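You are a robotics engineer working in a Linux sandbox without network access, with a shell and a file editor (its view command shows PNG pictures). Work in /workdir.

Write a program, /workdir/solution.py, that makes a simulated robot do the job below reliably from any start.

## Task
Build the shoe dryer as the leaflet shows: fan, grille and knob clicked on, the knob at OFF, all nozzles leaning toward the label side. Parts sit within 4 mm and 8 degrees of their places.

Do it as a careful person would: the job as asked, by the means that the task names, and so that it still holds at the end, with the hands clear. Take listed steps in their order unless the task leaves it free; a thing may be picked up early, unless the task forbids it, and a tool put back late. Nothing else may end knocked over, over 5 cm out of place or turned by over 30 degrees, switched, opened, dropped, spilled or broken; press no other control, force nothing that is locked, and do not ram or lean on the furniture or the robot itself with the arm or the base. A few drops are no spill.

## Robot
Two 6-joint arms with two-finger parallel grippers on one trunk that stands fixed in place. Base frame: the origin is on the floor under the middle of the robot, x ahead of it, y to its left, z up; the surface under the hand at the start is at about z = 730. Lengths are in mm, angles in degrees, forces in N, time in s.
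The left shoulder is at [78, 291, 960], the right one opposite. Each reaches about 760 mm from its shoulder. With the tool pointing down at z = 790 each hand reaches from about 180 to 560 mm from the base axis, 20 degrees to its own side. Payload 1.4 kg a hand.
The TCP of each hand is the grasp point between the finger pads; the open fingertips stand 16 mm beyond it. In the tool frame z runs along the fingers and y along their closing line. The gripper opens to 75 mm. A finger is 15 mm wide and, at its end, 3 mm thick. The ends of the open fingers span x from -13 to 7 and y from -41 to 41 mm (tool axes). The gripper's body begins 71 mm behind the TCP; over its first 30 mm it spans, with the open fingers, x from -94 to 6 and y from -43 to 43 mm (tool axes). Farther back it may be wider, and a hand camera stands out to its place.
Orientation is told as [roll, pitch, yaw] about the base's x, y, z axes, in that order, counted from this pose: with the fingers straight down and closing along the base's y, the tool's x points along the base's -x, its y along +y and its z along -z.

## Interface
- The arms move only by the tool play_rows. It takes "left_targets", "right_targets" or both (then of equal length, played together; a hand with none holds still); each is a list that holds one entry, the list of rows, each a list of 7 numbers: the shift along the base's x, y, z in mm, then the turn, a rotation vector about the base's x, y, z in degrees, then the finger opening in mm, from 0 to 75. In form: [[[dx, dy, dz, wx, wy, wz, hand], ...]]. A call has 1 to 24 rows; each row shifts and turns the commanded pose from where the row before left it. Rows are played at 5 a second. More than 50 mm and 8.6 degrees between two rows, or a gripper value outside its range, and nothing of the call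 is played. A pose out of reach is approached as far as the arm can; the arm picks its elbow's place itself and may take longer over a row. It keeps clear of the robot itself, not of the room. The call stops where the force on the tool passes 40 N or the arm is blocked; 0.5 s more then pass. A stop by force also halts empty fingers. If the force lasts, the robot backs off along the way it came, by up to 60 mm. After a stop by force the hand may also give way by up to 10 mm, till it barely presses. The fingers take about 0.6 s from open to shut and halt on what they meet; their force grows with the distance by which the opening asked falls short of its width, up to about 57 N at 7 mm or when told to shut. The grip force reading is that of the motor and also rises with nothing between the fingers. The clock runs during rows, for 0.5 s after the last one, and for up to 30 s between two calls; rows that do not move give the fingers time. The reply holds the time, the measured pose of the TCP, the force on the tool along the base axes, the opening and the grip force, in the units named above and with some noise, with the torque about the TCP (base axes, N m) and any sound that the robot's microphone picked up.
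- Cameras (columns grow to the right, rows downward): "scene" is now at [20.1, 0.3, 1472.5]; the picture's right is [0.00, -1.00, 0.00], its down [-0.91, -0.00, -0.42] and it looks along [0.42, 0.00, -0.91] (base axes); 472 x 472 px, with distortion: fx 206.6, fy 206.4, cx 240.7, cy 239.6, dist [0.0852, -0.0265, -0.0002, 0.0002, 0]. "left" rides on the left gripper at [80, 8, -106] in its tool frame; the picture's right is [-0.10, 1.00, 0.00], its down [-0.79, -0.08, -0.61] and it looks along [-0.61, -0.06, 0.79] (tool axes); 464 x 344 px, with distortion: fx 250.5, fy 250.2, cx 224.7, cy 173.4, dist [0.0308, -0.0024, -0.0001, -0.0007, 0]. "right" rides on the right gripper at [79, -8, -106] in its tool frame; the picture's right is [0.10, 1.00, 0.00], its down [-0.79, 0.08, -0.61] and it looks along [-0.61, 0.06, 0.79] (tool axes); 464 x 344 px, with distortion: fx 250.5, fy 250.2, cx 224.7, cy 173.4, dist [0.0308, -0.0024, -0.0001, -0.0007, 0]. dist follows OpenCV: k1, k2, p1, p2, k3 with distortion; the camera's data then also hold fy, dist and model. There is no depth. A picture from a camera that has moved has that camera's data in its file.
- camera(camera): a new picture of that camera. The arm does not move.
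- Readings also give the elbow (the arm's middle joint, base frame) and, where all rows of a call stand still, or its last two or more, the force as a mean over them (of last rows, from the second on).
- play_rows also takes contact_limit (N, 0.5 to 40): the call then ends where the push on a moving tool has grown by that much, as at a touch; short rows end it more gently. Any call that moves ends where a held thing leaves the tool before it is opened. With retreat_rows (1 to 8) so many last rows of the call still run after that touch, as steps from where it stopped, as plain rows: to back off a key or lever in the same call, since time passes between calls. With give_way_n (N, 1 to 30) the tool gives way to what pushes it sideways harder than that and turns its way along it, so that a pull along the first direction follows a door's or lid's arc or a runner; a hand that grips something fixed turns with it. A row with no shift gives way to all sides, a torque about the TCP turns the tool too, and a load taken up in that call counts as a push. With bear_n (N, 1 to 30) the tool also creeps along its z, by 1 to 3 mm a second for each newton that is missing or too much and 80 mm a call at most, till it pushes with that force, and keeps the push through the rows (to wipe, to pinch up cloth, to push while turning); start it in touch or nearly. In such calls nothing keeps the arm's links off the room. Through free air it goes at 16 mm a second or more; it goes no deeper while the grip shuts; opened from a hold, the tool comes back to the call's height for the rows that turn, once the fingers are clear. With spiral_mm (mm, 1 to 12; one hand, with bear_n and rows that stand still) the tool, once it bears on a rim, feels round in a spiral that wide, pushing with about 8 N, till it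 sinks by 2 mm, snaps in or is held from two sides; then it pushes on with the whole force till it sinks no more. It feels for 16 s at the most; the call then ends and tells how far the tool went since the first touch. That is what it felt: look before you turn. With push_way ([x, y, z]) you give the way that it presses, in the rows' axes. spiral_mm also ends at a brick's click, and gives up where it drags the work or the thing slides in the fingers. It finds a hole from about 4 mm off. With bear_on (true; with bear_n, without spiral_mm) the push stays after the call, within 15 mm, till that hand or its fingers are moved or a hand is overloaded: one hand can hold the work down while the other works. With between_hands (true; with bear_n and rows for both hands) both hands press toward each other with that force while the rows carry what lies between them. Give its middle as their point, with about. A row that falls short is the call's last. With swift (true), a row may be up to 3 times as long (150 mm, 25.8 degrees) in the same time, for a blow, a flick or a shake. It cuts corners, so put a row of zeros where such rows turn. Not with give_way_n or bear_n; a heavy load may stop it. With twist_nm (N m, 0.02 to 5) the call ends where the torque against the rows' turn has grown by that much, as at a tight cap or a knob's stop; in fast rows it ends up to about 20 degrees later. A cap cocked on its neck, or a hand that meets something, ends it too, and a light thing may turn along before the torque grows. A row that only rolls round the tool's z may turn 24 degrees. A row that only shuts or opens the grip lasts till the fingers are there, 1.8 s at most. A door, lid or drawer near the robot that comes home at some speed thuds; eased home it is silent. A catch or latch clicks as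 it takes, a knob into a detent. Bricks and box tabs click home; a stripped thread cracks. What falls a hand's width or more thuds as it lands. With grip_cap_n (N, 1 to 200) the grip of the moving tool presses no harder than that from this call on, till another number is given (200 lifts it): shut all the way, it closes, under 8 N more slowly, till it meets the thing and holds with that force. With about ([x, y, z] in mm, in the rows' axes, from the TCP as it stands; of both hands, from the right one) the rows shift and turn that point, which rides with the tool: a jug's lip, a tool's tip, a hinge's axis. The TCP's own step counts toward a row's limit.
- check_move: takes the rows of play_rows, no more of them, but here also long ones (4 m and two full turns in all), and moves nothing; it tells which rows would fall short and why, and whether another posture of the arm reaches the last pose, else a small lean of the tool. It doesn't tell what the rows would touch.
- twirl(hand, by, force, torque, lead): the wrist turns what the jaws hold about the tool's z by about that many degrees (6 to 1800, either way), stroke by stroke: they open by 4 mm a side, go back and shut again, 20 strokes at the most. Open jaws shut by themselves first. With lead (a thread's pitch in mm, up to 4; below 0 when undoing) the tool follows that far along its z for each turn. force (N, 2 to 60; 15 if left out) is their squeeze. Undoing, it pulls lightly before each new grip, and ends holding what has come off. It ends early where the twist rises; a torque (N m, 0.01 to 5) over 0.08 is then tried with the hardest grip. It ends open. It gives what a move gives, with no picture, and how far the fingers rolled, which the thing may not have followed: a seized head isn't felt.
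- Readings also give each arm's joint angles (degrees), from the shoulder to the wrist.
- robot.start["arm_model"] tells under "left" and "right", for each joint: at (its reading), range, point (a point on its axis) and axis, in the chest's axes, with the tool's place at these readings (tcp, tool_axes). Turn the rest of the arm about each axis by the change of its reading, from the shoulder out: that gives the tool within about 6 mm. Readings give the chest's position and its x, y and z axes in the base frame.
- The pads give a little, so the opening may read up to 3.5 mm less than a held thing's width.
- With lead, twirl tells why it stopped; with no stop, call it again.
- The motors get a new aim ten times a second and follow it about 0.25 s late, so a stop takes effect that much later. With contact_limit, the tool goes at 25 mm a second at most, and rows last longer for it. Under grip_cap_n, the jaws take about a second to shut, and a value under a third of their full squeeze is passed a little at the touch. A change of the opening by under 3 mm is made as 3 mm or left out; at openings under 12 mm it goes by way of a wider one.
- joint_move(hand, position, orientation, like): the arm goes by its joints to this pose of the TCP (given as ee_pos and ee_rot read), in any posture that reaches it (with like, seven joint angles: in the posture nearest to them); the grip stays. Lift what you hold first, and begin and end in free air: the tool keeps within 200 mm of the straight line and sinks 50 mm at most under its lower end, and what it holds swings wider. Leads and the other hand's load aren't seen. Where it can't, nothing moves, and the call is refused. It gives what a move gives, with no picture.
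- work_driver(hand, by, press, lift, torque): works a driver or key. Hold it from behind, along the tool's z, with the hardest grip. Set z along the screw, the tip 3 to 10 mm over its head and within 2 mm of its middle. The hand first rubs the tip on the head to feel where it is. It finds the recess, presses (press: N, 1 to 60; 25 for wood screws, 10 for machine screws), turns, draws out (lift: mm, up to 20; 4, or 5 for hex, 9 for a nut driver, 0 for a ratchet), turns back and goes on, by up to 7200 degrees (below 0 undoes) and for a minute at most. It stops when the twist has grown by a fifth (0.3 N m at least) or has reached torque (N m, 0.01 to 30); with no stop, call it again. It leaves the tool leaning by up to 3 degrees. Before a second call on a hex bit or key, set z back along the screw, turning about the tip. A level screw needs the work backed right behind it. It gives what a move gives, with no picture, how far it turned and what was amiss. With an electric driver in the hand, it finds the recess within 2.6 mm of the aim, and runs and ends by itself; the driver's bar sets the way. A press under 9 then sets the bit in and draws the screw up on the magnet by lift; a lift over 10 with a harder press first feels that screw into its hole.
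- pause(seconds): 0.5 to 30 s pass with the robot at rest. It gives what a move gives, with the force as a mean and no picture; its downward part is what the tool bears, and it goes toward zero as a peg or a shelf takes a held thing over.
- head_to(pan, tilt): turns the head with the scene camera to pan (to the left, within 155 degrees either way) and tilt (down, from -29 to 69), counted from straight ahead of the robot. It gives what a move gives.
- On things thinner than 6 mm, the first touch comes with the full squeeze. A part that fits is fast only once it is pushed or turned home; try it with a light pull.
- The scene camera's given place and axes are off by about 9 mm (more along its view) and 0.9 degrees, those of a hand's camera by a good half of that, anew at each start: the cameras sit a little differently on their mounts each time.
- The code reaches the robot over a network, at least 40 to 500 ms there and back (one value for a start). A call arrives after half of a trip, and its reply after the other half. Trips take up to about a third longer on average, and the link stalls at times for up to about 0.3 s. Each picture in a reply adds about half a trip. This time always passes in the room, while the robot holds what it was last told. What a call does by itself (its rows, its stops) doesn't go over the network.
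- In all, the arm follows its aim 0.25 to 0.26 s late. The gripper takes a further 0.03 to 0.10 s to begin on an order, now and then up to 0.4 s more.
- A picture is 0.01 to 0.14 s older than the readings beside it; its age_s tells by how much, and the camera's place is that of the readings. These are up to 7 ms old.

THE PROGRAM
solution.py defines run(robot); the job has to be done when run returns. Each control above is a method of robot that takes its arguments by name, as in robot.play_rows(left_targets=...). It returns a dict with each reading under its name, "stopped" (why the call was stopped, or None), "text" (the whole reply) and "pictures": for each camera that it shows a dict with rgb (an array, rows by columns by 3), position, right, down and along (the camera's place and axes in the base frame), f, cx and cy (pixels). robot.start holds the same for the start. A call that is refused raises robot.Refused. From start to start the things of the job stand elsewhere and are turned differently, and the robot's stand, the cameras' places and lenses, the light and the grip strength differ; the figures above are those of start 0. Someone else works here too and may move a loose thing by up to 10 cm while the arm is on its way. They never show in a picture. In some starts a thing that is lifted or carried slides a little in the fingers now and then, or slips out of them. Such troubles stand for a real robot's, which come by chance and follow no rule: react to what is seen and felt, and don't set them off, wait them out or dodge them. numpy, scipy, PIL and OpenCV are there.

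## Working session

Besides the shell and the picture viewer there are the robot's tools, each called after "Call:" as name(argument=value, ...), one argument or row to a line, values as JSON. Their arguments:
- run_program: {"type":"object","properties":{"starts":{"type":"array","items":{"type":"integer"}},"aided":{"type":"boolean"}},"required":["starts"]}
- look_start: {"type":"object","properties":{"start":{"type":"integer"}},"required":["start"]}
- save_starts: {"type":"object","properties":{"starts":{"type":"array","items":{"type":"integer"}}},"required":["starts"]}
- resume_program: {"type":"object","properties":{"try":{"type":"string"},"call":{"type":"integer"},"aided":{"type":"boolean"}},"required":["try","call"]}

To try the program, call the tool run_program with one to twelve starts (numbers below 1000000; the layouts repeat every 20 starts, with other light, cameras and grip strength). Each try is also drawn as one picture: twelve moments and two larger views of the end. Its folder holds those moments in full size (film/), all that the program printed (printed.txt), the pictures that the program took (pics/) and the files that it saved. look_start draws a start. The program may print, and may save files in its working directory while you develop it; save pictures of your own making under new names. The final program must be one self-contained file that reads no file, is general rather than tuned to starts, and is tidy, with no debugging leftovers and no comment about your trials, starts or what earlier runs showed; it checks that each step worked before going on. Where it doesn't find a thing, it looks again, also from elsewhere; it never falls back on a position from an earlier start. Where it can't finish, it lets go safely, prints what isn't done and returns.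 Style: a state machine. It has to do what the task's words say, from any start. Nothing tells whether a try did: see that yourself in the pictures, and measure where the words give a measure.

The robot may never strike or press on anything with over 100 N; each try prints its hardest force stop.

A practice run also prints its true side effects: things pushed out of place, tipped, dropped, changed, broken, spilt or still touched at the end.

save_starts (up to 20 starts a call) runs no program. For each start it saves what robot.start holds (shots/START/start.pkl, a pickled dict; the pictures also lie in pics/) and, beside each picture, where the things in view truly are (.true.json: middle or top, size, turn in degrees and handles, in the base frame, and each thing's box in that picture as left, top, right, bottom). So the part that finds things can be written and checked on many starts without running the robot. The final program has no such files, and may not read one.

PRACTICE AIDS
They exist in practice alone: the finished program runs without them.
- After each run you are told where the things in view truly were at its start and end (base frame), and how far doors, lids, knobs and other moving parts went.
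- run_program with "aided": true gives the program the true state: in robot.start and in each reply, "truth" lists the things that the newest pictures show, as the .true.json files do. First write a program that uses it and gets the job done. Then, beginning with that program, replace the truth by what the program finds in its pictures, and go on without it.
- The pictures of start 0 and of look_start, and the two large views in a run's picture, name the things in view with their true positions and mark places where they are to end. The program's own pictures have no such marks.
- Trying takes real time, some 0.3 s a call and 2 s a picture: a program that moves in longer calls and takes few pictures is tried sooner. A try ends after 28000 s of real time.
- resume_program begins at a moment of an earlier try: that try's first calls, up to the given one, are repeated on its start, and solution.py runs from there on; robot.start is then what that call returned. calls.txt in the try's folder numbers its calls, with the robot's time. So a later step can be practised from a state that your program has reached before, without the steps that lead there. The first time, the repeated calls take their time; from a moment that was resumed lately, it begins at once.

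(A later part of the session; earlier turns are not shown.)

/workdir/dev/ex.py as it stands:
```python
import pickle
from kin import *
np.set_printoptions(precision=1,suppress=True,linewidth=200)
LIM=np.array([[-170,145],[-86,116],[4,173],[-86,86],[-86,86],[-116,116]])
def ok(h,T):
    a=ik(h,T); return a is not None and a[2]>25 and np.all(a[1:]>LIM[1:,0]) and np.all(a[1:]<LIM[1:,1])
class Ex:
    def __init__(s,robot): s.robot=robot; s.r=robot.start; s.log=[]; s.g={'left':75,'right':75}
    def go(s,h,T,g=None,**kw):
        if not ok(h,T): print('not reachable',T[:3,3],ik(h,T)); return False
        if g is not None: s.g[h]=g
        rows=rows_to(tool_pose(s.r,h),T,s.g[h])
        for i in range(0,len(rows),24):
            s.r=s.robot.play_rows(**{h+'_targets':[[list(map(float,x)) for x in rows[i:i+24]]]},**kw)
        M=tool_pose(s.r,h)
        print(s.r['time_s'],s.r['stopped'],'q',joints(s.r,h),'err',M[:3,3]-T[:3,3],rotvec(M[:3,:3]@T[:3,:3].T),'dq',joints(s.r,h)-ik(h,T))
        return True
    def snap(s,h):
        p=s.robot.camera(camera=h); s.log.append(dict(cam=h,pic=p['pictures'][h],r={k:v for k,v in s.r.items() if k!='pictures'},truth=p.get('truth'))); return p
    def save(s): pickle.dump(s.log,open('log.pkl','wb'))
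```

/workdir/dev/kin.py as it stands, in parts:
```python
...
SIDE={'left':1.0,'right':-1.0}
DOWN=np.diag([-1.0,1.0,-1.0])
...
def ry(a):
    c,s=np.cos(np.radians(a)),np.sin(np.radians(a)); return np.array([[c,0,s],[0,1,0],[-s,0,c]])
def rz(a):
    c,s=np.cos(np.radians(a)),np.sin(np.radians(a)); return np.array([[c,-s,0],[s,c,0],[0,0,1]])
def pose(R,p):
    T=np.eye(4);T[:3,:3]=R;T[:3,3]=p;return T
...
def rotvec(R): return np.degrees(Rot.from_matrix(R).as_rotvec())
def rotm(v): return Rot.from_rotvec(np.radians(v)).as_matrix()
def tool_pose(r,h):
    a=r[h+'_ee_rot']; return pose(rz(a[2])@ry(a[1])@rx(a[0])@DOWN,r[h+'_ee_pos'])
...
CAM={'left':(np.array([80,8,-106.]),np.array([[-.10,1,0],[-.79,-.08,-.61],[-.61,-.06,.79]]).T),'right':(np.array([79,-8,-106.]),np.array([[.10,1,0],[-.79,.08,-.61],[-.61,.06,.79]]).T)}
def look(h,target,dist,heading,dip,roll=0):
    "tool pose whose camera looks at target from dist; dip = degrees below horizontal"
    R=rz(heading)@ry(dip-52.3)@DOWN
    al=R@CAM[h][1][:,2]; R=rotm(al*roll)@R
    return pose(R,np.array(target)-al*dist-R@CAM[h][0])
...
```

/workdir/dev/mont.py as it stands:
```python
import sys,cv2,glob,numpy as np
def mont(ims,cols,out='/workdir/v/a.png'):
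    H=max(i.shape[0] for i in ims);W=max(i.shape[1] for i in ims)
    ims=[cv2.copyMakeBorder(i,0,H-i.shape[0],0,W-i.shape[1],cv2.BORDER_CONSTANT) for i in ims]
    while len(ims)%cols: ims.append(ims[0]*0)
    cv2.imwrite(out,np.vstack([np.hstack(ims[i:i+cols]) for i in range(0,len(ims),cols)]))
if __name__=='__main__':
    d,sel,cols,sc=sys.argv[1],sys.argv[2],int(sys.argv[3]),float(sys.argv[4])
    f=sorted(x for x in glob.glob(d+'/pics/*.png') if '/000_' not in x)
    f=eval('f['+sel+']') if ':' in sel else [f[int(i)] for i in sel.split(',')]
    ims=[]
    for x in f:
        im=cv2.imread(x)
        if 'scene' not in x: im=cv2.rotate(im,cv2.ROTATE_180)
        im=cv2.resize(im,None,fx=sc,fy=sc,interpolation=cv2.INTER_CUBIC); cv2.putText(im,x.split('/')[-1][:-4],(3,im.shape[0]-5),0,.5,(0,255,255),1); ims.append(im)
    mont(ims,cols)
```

View /workdir/v/a.png

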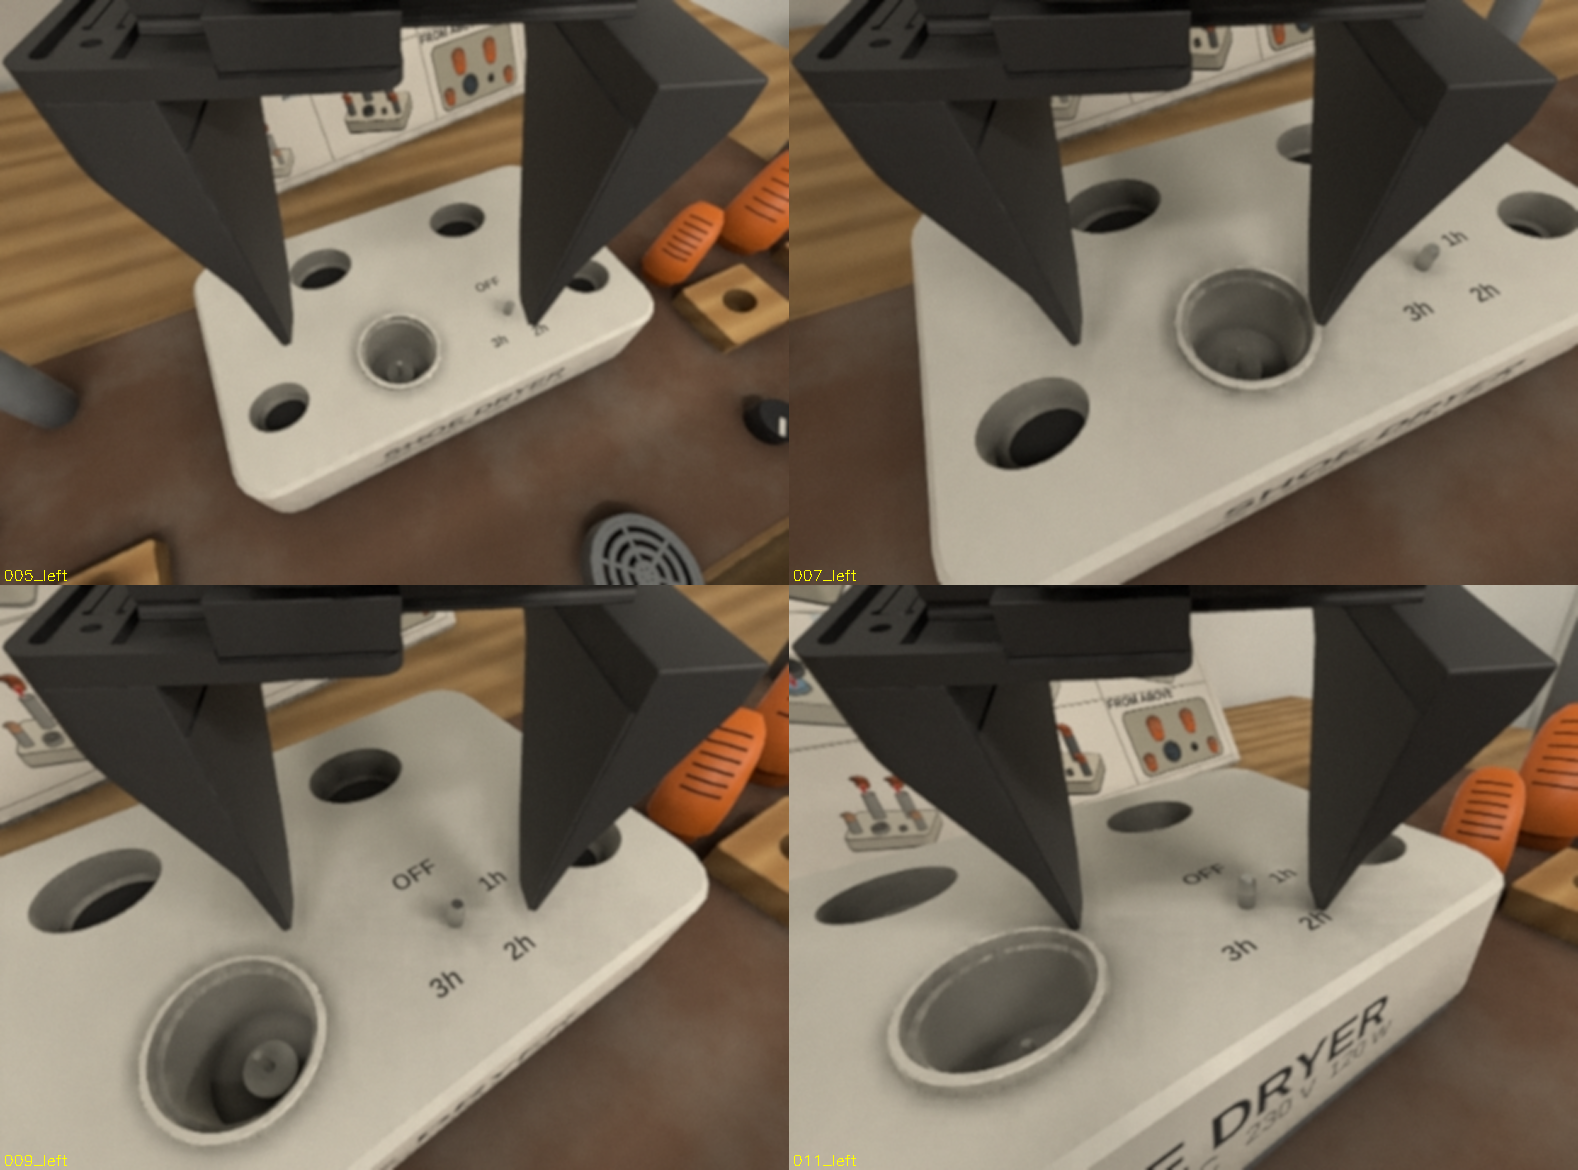

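View /workdir/runs/004_start15/film.png

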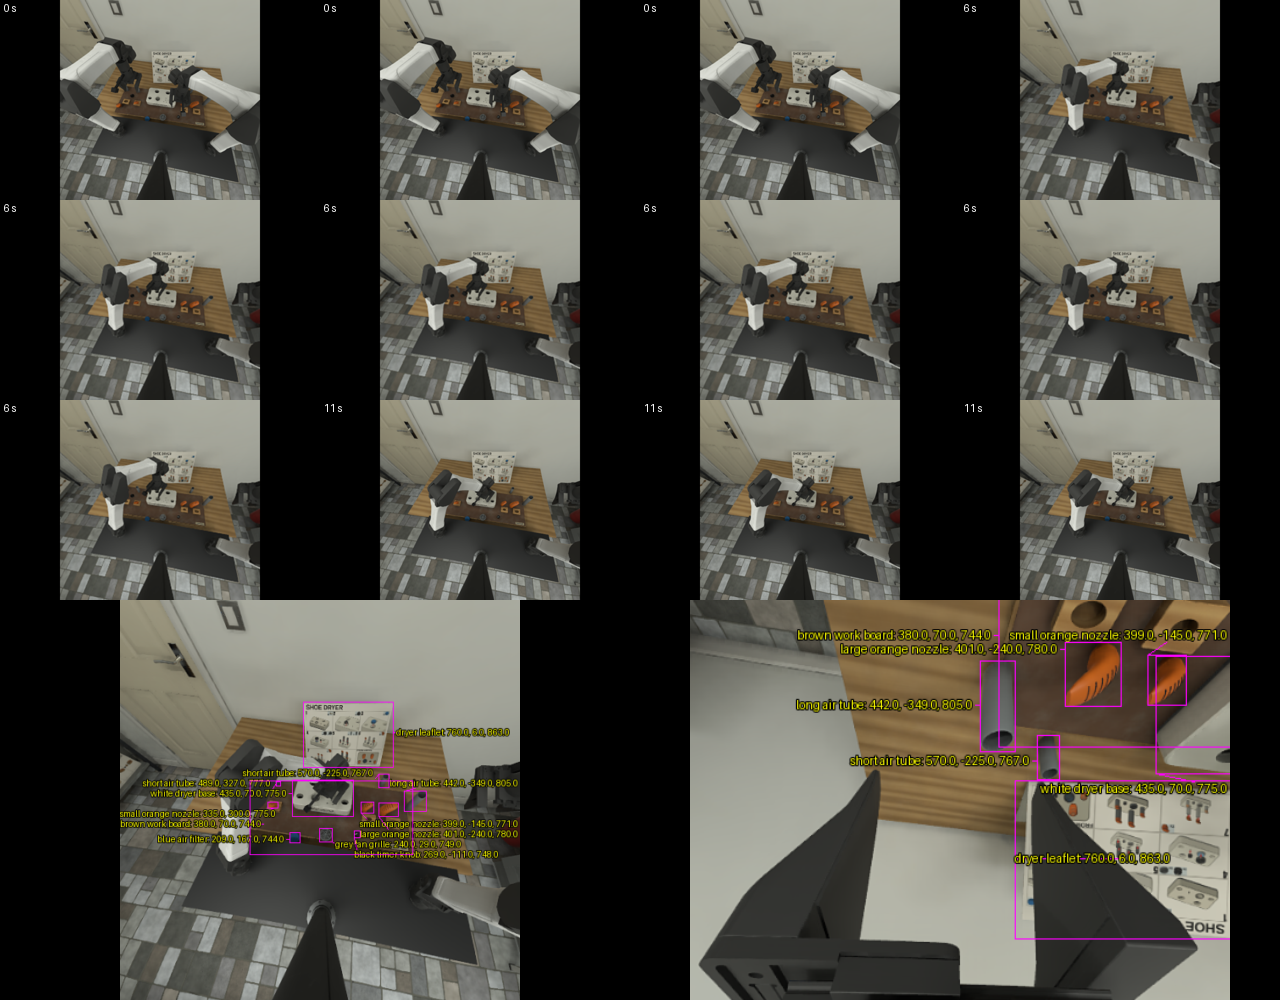

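```bash
cd /workdir; cat > solution.py <<'E'
import sys
sys.path.insert(0,'/workdir/dev')
from ex import *
def far(h,yaw,pt,z,roll=0):
    R=rz(yaw)@ry(pt)@DOWN@rz(roll)
    for d in range(760,300,-5):
        T=pose(R,[60+d*np.cos(np.radians(yaw)),300*SIDE[h]+d*np.sin(np.radians(yaw)),z])
        if ok(h,T): return T
def run(robot):
    e=Ex(robot); h='left'
    e.go('right',pose(rz(0)@ry(-20)@DOWN,[300,-400,1050]))
    e.go(h,pose(rz(-20)@ry(-30)@DOWN,[450,200,1030]))
    for yaw,pt,z in [(-12,-50,1000),(-22,-50,1000),(-31,-50,1000),(-31,-45,930),(-22,-45,930),(-12,-45,930),(-14,-35,890),(-22,-35,890),(-31,-35,890)]:
        if e.go(h,far(h,yaw,pt,z)): e.snap(h)
    e.go(h,pose(rz(-20)@ry(-30)@DOWN,[450,200,1030]))
    e.go(h,pose(rz(0)@ry(-20)@DOWN,[300,400,1050]))
    h='right'
    e.go(h,pose(rz(20)@ry(-30)@DOWN,[450,-200,1030]))
    for yaw,pt,z in [(14,-50,1000),(14,-45,930),(14,-35,890)]:
        if e.go(h,far(h,yaw,pt,z)): e.snap(h)
    e.save()
E
```

```text
(no output)
```

Call:
run_program(
  starts=[15],
)

```text
start 15: the program ran to its end; ended at 30 s after 29 calls; force stops 0; side effects: none; picture: runs/005_start15/film.png
truly, at the start (base frame, mm): white dryer base middle [435.0, 70.0, 775.0], turned -90.0 degrees; blue air filter middle [209.0, 167.0, 744.0], turned 47.0 degrees; short air tube middle [489.0, 327.0, 777.0], turned 25.0 degrees; small orange nozzle middle [335.0, 300.0, 775.0], turned -90.0 degrees; short air tube middle [570.0, -225.0, 767.0], turned 166.0 degrees; small orange nozzle middle [399.0, -145.0, 771.0], turned 22.0 degrees; long air tube middle [488.0, 455.0, 805.0], turned 77.0 degrees; large orange nozzle middle [281.0, 444.0, 780.0], turned -38.0 degrees; long air tube middle [442.0,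 -349.0, 805.0], turned 141.0 degrees; large orange nozzle middle [401.0, -240.0, 780.0], turned 17.0 degrees; black fan rotor middle [423.0, 378.0, 754.0], turned -38.0 degrees; grey fan grille middle [240.0, 29.0, 749.0], turned 169.0 degrees; black timer knob middle [269.0, -111.0, 748.0], turned 36.0 degrees; brown work board middle [380.0, 70.0, 744.0], turned -90.0 degrees
truly, at the end (base frame, mm): white dryer base middle [435.0, 70.0, 775.0], turned -90.0 degrees; blue air filter middle [209.0, 167.0, 744.0], turned 47.0 degrees; short air tube middle [489.0, 327.0, 777.0], turned 25.0 degrees; small orange nozzle middle [335.0, 300.0, 775.0], turned -90.0 degrees; short air tube middle [570.0, -225.0, 767.0], turned 166.0 degrees; small orange nozzle middle [399.0, -145.0, 771.0], turned 22.0 degrees; long air tube middle [488.0, 455.0, 805.0], turned 77.0 degrees; large orange nozzle middle [281.0, 444.0, 780.0], turned -38.0 degrees; long air tube middle [442.0, -349.0, 805.0], turned 141.0 degrees; large orange nozzle middle [401.0, -240.0, 780.0], turned 17.0 degrees; black fan rotor middle [423.0, 378.0, 754.0], turned -38.0 degrees; grey fan grille middle [240.0, 29.0, 749.0], turned 169.0 degrees; black timer knob middle [269.0, -111.0, 748.0], turned 36.0 degrees; dryer leaflet middle [760.0, 6.0, 863.0], turned -82.0 degrees; brown work board middle [380.0, 70.0, 744.0], turned -90.0 degrees
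2.4 None q [-23.7  -8.4  96.1  74.    7.5  22.1] err [ 1.   0.1 -0.5] [-0.2  0.2 -0.4] dq [ 0.3  0.3 -0.1 -0.1 -0.5 -0.6]
4.1 None q [-13.7  11.1  82.7  56.3  -2.7  -4.9] err [-1.5  0.5  2.9] [ 0.  -0.1  0.7] dq [-0.  -0.3 -0.2  0.5  0.5  0.6]
6.0 None q [-12.   57.4  26.2  45.5  -0.8  -0.8] err [ 2.3 -2.3  3.1] [-0.1 -0.9 -1.1] dq [ 0.   0.3 -0.9 -0.4 -0.8 -0.8]
7.5 None q [-21.7  58.2  25.5  47.2   0.1   0. ] err [ 0.4  3.6 -5.2] [0.4 0.8 0.5] dq [ 0.3  1.1 -1.6  1.3  0.1 -0. ]
9.0 None q [-31.1  58.1  25.1  47.    0.3   0.2] err [ 0.3 -0.5 -0.4] [0.2 0.1 0.3] dq [-0.1  1.  -2.   1.1  0.3  0.2]
10.3 None q [-31.3  60.4  32.8  41.2   0.1   0.2] err [-3.1 -1.7  7.4] [-0.4 -0.5  0. ] dq [-0.3 -1.8  2.2 -1.   0.1  0.2]
11.9 None q [-22.1  63.2  29.8  41.9  -0.3  -0.1] err [ 1.8 -2.7 -4.4] [-0.2 -0.  -0.4] dq [-0.1  1.  -0.8 -0.3 -0.3 -0.1]
13.4 None q [-11.7  63.1  29.1  43.   -0.3  -0.2] err [ 1.3  2.3 -1. ] [-0.   0.2 -0.1] dq [ 0.3  0.9 -1.5  0.8 -0.3 -0.2]
14.7 None q [-13.9  64.5  29.7  50.4   0.2   0.1] err [0.6 1.1 4.5] [-0.  -0.4  0.3] dq [ 0.1 -0.5  0.2 -0.1  0.2  0.1]
16.2 None q [-21.9  65.   29.7  50.3   0.1   0. ] err [ 0.6  1.2 -1.5] [0.  0.1 0.2] dq [ 0.1  0.   0.2 -0.2  0.1  0. ]
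17.8 None q [-31.1  65.4  29.6  50.5   0.    0. ] err [-1.5 -0.3 -4.9] [ 0.3  0.5 -0.1] dq [-0.1  0.4  0.1  0.  -0.   0. ]
20.3 None q [-14.4  12.   82.2  55.9  -2.6  -5.1] err [ 1.5 -4.   0. ] [ 0.3 -0.1 -0.1] dq [-0.7  0.6 -0.7  0.1  0.6  0.4]
22.3 None q [ 24.8  -8.5  96.2  74.8  -8.3 -23.4] err [-3.7  2.2 -1.6] [-0.4  0.8  0.2] dq [ 0.8  0.2  0.   0.7 -0.3 -0.7]
24.4 None q [13.8 10.9 83.2 56.4  3.2  5.4] err [-3.5 -0.1  1.2] [-0.   0.3  0. ] dq [ 0.1 -0.5  0.3  0.6  0.  -0.1]
26.3 None q [13.9 59.2 24.3 47.5  0.5 -0. ] err [ 0.7  0.9 -7.8] [0.  1.  0.3] dq [-0.1  2.1 -2.8  1.6  0.5  0. ]
27.8 None q [13.9 60.3 33.3 39.8 -0.2 -0. ] err [ 2.5 -1.1  8.2] [ 0.3 -1.6 -0.2] dq [-0.1 -1.9  2.7 -2.4 -0.2 -0. ]
29.3 None q [14.2 65.9 27.4 51.6 -0.2 -0. ] err [0.9 1.3 1.7] [-0.1 -0.1 -0. ] dq [ 0.2  0.9 -2.1  1.1 -0.2  0. ]
```

```bash
cd /workdir; python3 dev/mont.py runs/005_start15 : 4 1
```

```text
(no output)
```

View /workdir/v/a.png

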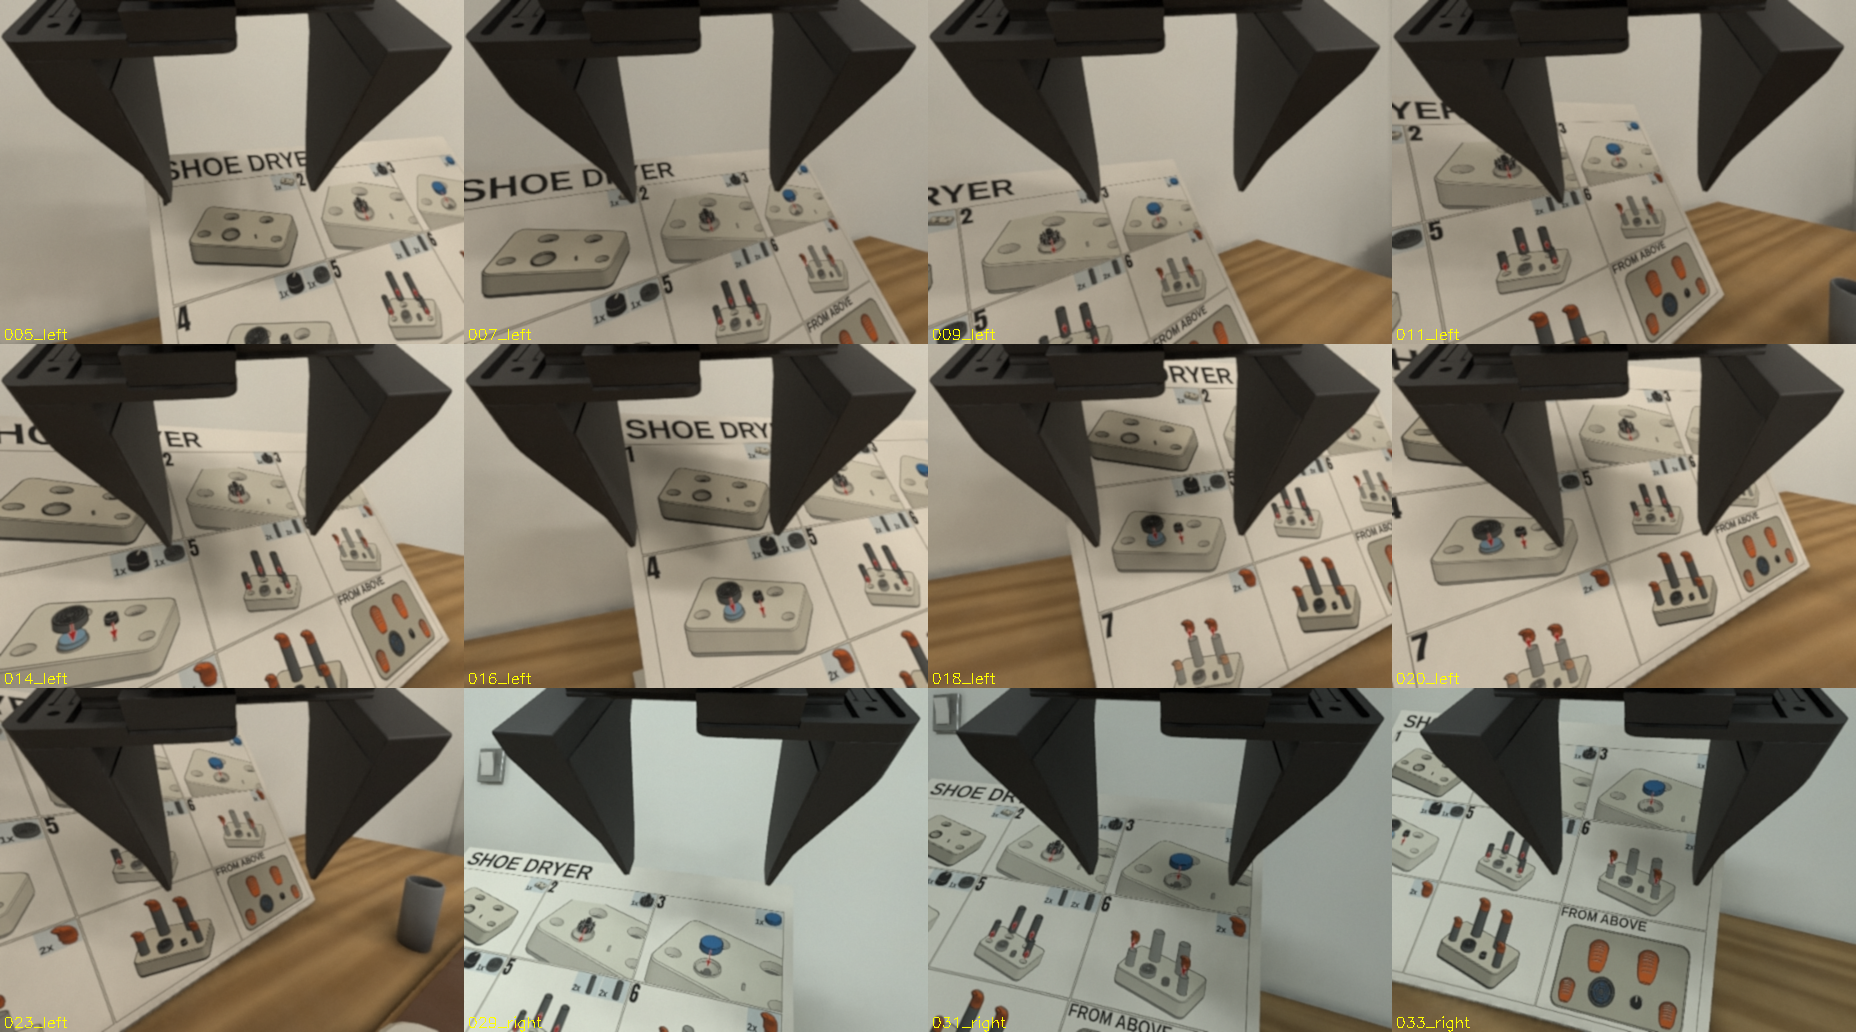

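```bash
cd /workdir; python3 - <<'E'
import cv2,numpy as np,sys
sys.path.insert(0,'dev'); from mont import mont
a=cv2.rotate(cv2.imread('runs/005_start15/pics/033_right.png'),cv2.ROTATE_180)[190:344,20:320]
b=cv2.rotate(cv2.imread('runs/005_start15/pics/014_left.png'),cv2.ROTATE_180)[190:344,0:300]
mont([cv2.resize(x,None,fx=3,fy=3,interpolation=cv2.INTER_CUBIC) for x in (a,b)],2)
for s in range(20):
    o=[]
    for c in ['left','right','scene']:
        g=cv2.imread(f'shots/{s}/pics/000_{c}.png',0).astype(np.float32)
        gm=lambda g: np.hypot(cv2.Sobel(g,5,1,0),cv2.Sobel(g,5,0,1))
        g1=gm(g);g2=gm(cv2.GaussianBlur(g,(0,0),2)); m=(g2>np.percentile(g2,99))
        o.append(f"{c} sharp {np.percentile(g1[m],80)/np.percentile(g2[m],80):.2f} noise {np.median(abs(g-cv2.GaussianBlur(g,(0,0),1.5))):.2f} mean {g.mean():.0f}")
    print(s,' | '.join(o))
E
```

```text
0 left sharp 2.55 noise 1.97 mean 97 | right sharp 1.94 noise 1.19 mean 94 | scene sharp 2.53 noise 1.48 mean 87
1 left sharp 2.33 noise 1.65 mean 67 | right sharp 2.00 noise 1.73 mean 71 | scene sharp 2.21 noise 1.73 mean 89
2 left sharp 2.72 noise 1.55 mean 106 | right sharp 2.09 noise 1.13 mean 115 | scene sharp 2.53 noise 1.13 mean 110
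3 left sharp 2.13 noise 0.96 mean 106 | right sharp 2.29 noise 2.06 mean 101 | scene sharp 2.60 noise 1.29 mean 124
4 left sharp 2.45 noise 0.95 mean 85 | right sharp 2.04 noise 1.53 mean 88 | scene sharp 2.56 noise 1.65 mean 93
5 left sharp 2.62 noise 1.94 mean 81 | right sharp 2.17 noise 1.01 mean 89 | scene sharp 2.72 noise 1.17 mean 91
6 left sharp 1.99 noise 1.97 mean 100 | right sharp 2.16 noise 1.14 mean 116 | scene sharp 2.13 noise 1.04 mean 118
7 left sharp 2.23 noise 1.28 mean 90 | right sharp 2.15 noise 1.95 mean 74 | scene sharp 2.63 noise 0.96 mean 86
8 left sharp 1.87 noise 1.00 mean 89 | right sharp 1.97 noise 0.95 mean 88 | scene sharp 2.55 noise 1.27 mean 90
9 left sharp 2.31 noise 1.83 mean 81 | right sharp 2.01 noise 1.14 mean 95 | scene sharp 2.46 noise 1.25 mean 93
10 left sharp 2.09 noise 1.17 mean 110 | right sharp 2.63 noise 1.26 mean 91 | scene sharp 2.28 noise 1.05 mean 106
11 left sharp 2.35 noise 1.88 mean 102 | right sharp 1.85 noise 1.13 mean 89 | scene sharp 2.37 noise 1.23 mean 112
12 left sharp 2.56 noise 1.13 mean 85 | right sharp 2.22 noise 1.08 mean 78 | scene sharp 2.20 noise 1.53 mean 97
13 left sharp 2.71 noise 1.45 mean 86 | right sharp 1.98 noise 1.15 mean 83 | scene sharp 2.29 noise 0.69 mean 85
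14 left sharp 2.10 noise 1.13 mean 88 | right sharp 2.11 noise 1.46 mean 71 | scene sharp 2.65 noise 2.08 mean 83
15 left sharp 1.89 noise 0.85 mean 105 | right sharp 2.06 noise 0.87 mean 90 | scene sharp 2.66 noise 1.22 mean 120
16 left sharp 2.01 noise 0.71 mean 72 | right sharp 2.27 noise 1.76 mean 88 | scene sharp 2.50 noise 0.98 mean 98
17 left sharp 2.36 noise 1.61 mean 91 | right sharp 2.31 noise 1.12 mean 99 | scene sharp 2.34 noise 1.09 mean 96
18 left sharp 2.23 noise 1.25 mean 85 | right sharp 2.12 noise 1.26 mean 79 | scene sharp 2.59 noise 0.80 mean 94
19 left sharp 2.51 noise 1.25 mean 98 | right sharp 2.54 noise 1.83 mean 102 | scene sharp 2.31 noise 0.75 mean 102
```

View /workdir/v/a.png

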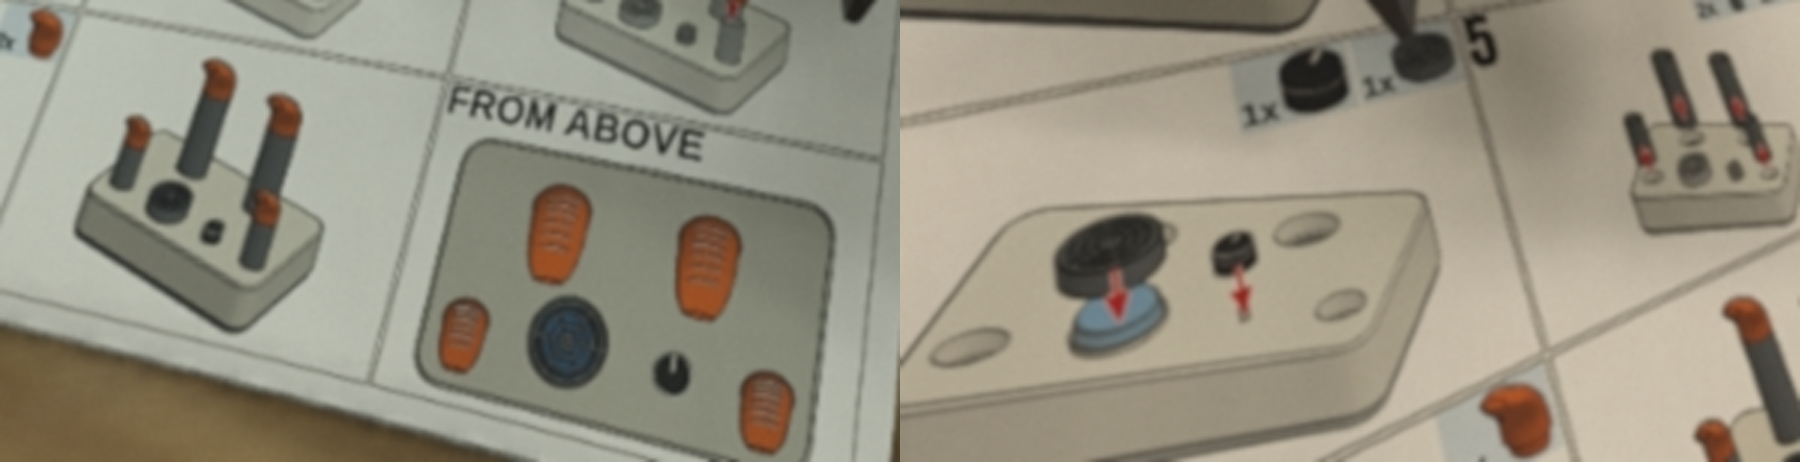

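```bash
cd /workdir; cat >> dev/ex.py <<'E'
def hull_pts():
    P=[]
    for z in np.linspace(16,-71,7):
        t=(16-z)/87
        for x in np.linspace(-13-81*t,7,2+int(4*t)):
            for y in (-41-35*t,-38,38,41+35*t): P.append((x,y,z))
    for z in (-75,-100,-130,-170,-210):
        for x in (-95,-45,6):
            for y in (-70,-35,0,35,70): P.append((x,y*(1 if z>-120 else .6),z))
    for x in (55,80,110):
        for y in (-30,0,30):
            for z in (-85,-110,-135): P.append((x,y,z))
    return np.array(P,float)
HP=hull_pts()
def clearance(T,things):
    P=HP@T[:3,:3].T+T[:3,3]; d=P[:,2].min()-758
    for t in things:
        if 'board' in t['name']: continue
        c=np.array(t['centre']);s=np.array(t['size'])/2
        if t['tilt']>5: q=np.linalg.norm(P-c,axis=1)-s.max()*1.1; d=min(d,q.min()); continue
        q=abs((P-c)@rz(t['yaw']))-s
        d=min(d,(np.linalg.norm(np.maximum(q,0),axis=1)+np.minimum(q.max(1),0)).min())
    return d
def lerp(A,B,t): return pose(rotm(t*rotvec(B[:3,:3]@A[:3,:3].T))@A[:3,:3],A[:3,3]*(1-t)+B[:3,3]*t)
def free(h,A,B,things,m=14): return all(ok(h,lerp(A,B,t)) and clearance(lerp(A,B,t),things)>m for t in np.linspace(.05,1,20))
def know(e,truth):
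    if not hasattr(e,'things'): e.things=[]
    for t in truth or []:
        e.things=[u for u in e.things if not (u['name']==t['name'] and np.linalg.norm(np.subtract(u['centre'],t['centre']))<30)]+[t]
def safe_go(e,h,T,g=None):
    A=tool_pose(e.r,h)
    if free(h,A,T,e.things): return e.go(h,T,g)
    rng=np.random.default_rng(0)
    for i in range(60):
        V=lerp(A,T,rng.uniform(0,1)); V=pose(rotm([0,rng.uniform(-30,0),0])@V[:3,:3],V[:3,3]+[rng.uniform(-80,20),rng.uniform(-40,40),rng.uniform(20,150)])
        if free(h,A,V,e.things) and free(h,V,T,e.things): e.go(h,V,g); return e.go(h,T,g)
    return False
def views(e,h,tgt,n,dist,rng,hd=(-80,80),dip=(25,85),off=12,ro=30,g=None):
    k=0
    for i in range(4000):
        T=look(h,tgt,rng.uniform(*dist),rng.uniform(*hd),rng.uniform(*dip),rng.uniform(-ro,ro))
        c=T[:3,:3]@CAM[h][0]+T[:3,3]
        T=pose(np.eye(3),c)@pose(rotm(T[:3,1]*rng.uniform(-off*1.5,0)+T[:3,0]*rng.uniform(-off,off)*.5),[0,0,0])@pose(np.eye(3),-c)@T
        if ok(h,T) and clearance(T,e.things)>18 and T[0,3]>180 and safe_go(e,h,T,g):
            know(e,e.snap(h).get('truth')); e.log[-1]['tgt']=tgt; k+=1
            if k>=n: return
E
sed -i "s/        print(s.r\['time_s'\],s.r\['stopped'\],'q'/        if s.r['stopped'] or getattr(s,'verbose',0): print(s.r['time_s'],s.r['stopped'],'q'/" dev/ex.py
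cat > solution.py <<'E'
import sys
sys.path.insert(0,'/workdir/dev')
from ex import *
def run(robot):
    e=Ex(robot); know(e,robot.start['truth']); rng=np.random.default_rng(1)
    e.go('right',pose(rz(0)@ry(-20)@DOWN,[280,-450,1050]))
    e.go('left',pose(rz(0)@ry(-20)@DOWN,[280,450,1050]))
    know(e,e.snap('scene')['truth'])
    h='left'
    views(e,h,[449,84,800],26,(190,330),rng)
    views(e,h,[449,84,800],8,(190,330),rng,g=0)
    for g in (0,15,30,45,60,75):
        e.go(h,look(h,[449,100,800],190,-17,52),g); e.go(h,look(h,[449,100,800],190,-17,52),g); e.snap(h)
    for t in e.things:
        if t['name'] in ('black fan rotor','grey fan grille','black timer knob') or (t['centre'][1]>250 and t['centre'][0]<500):
            views(e,h,t['centre'],6,(110,190),rng,hd=(-140,140),dip=(15,85),off=16)
    safe_go(e,'left',pose(rz(0)@ry(-20)@DOWN,[280,450,1050]))
    h='right'
    views(e,h,[449,84,800],16,(190,350),rng)
    for g in (0,15,30,45,60,75):
        e.go(h,look(h,[440,0,800],190,40,45),g); e.go(h,look(h,[440,0,800],190,40,45),g); e.snap(h)
    e.save()
E
```

```text
(no output)
```

Call:
run_program(
  starts=[2],
  aided=true,
)

```text
start 2: the program ran to its end; ended at 313 s after 226 calls; force stops 0; side effects: none; picture: runs/006_start2/film.png
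truly, at the start (base frame, mm): white dryer base middle [449.0, 84.0, 775.0], turned 73.0 degrees; blue air filter middle [265.0, -126.0, 747.0], turned 61.0 degrees; short air tube middle [447.0, 337.0, 777.0], turned -154.0 degrees; small orange nozzle middle [299.0, 313.0, 771.0], turned -18.0 degrees; short air tube middle [599.0, -188.0, 743.0], turned -99.0 degrees; small orange nozzle middle [405.0, -185.0, 771.0], turned -16.0 degrees; long air tube middle [562.0, 342.0, 795.0], turned -153.0 degrees; large orange nozzle middle [417.0, 432.0, 780.0], turned -105.0 degrees; long air tube middle [327.0, -444.0, 747.0], turned -2.0 degrees; large orange nozzle middle [479.0, -251.0, 780.0], turned 72.0 degrees; black fan rotor middle [211.0, 104.0, 752.0], turned -7.0 degrees; grey fan grille middle [239.0, 21.0, 749.0], turned 105.0 degrees; black timer knob middle [280.0, -57.0, 748.0], turned -140.0 degrees; brown work board middle [380.0, 70.0, 744.0], turned -90.0 degrees
truly, at the end (base frame, mm): white dryer base middle [449.0, 84.0, 775.0], turned 73.0 degrees; blue air filter middle [265.0, -126.0, 747.0], turned 61.0 degrees; short air tube middle [447.0, 337.0, 777.0], turned -154.0 degrees; small orange nozzle middle [299.0, 313.0, 771.0], turned -18.0 degrees; short air tube middle [599.0, -188.0, 743.0], turned -99.0 degrees; small orange nozzle middle [405.0, -185.0, 771.0], turned -16.0 degrees; long air tube middle [562.0, 342.0, 795.0], turned -153.0 degrees; large orange nozzle middle [417.0, 432.0, 780.0], turned -105.0 degrees; long air tube middle [327.0, -444.0, 747.0], turned -2.0 degrees; large orange nozzle middle [479.0, -251.0, 780.0], turned 72.0 degrees; black fan rotor middle [211.0, 104.0, 752.0], turned -7.0 degrees; grey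 fan grille middle [239.0, 21.0, 749.0], turned 105.0 degrees; black timer knob middle [280.0, -57.0, 748.0], turned -140.0 degrees; brown work board middle [380.0, 70.0, 744.0], turned -90.0 degrees; dryer leaflet middle [761.0, -43.0, 863.0], turned -93.0 degrees
```

```bash
cd /workdir; ls runs/006_start2/pics/*.png | wc -l; python3 dev/mont.py runs/006_start2 41:77 6 0.7
```

```text
102
```

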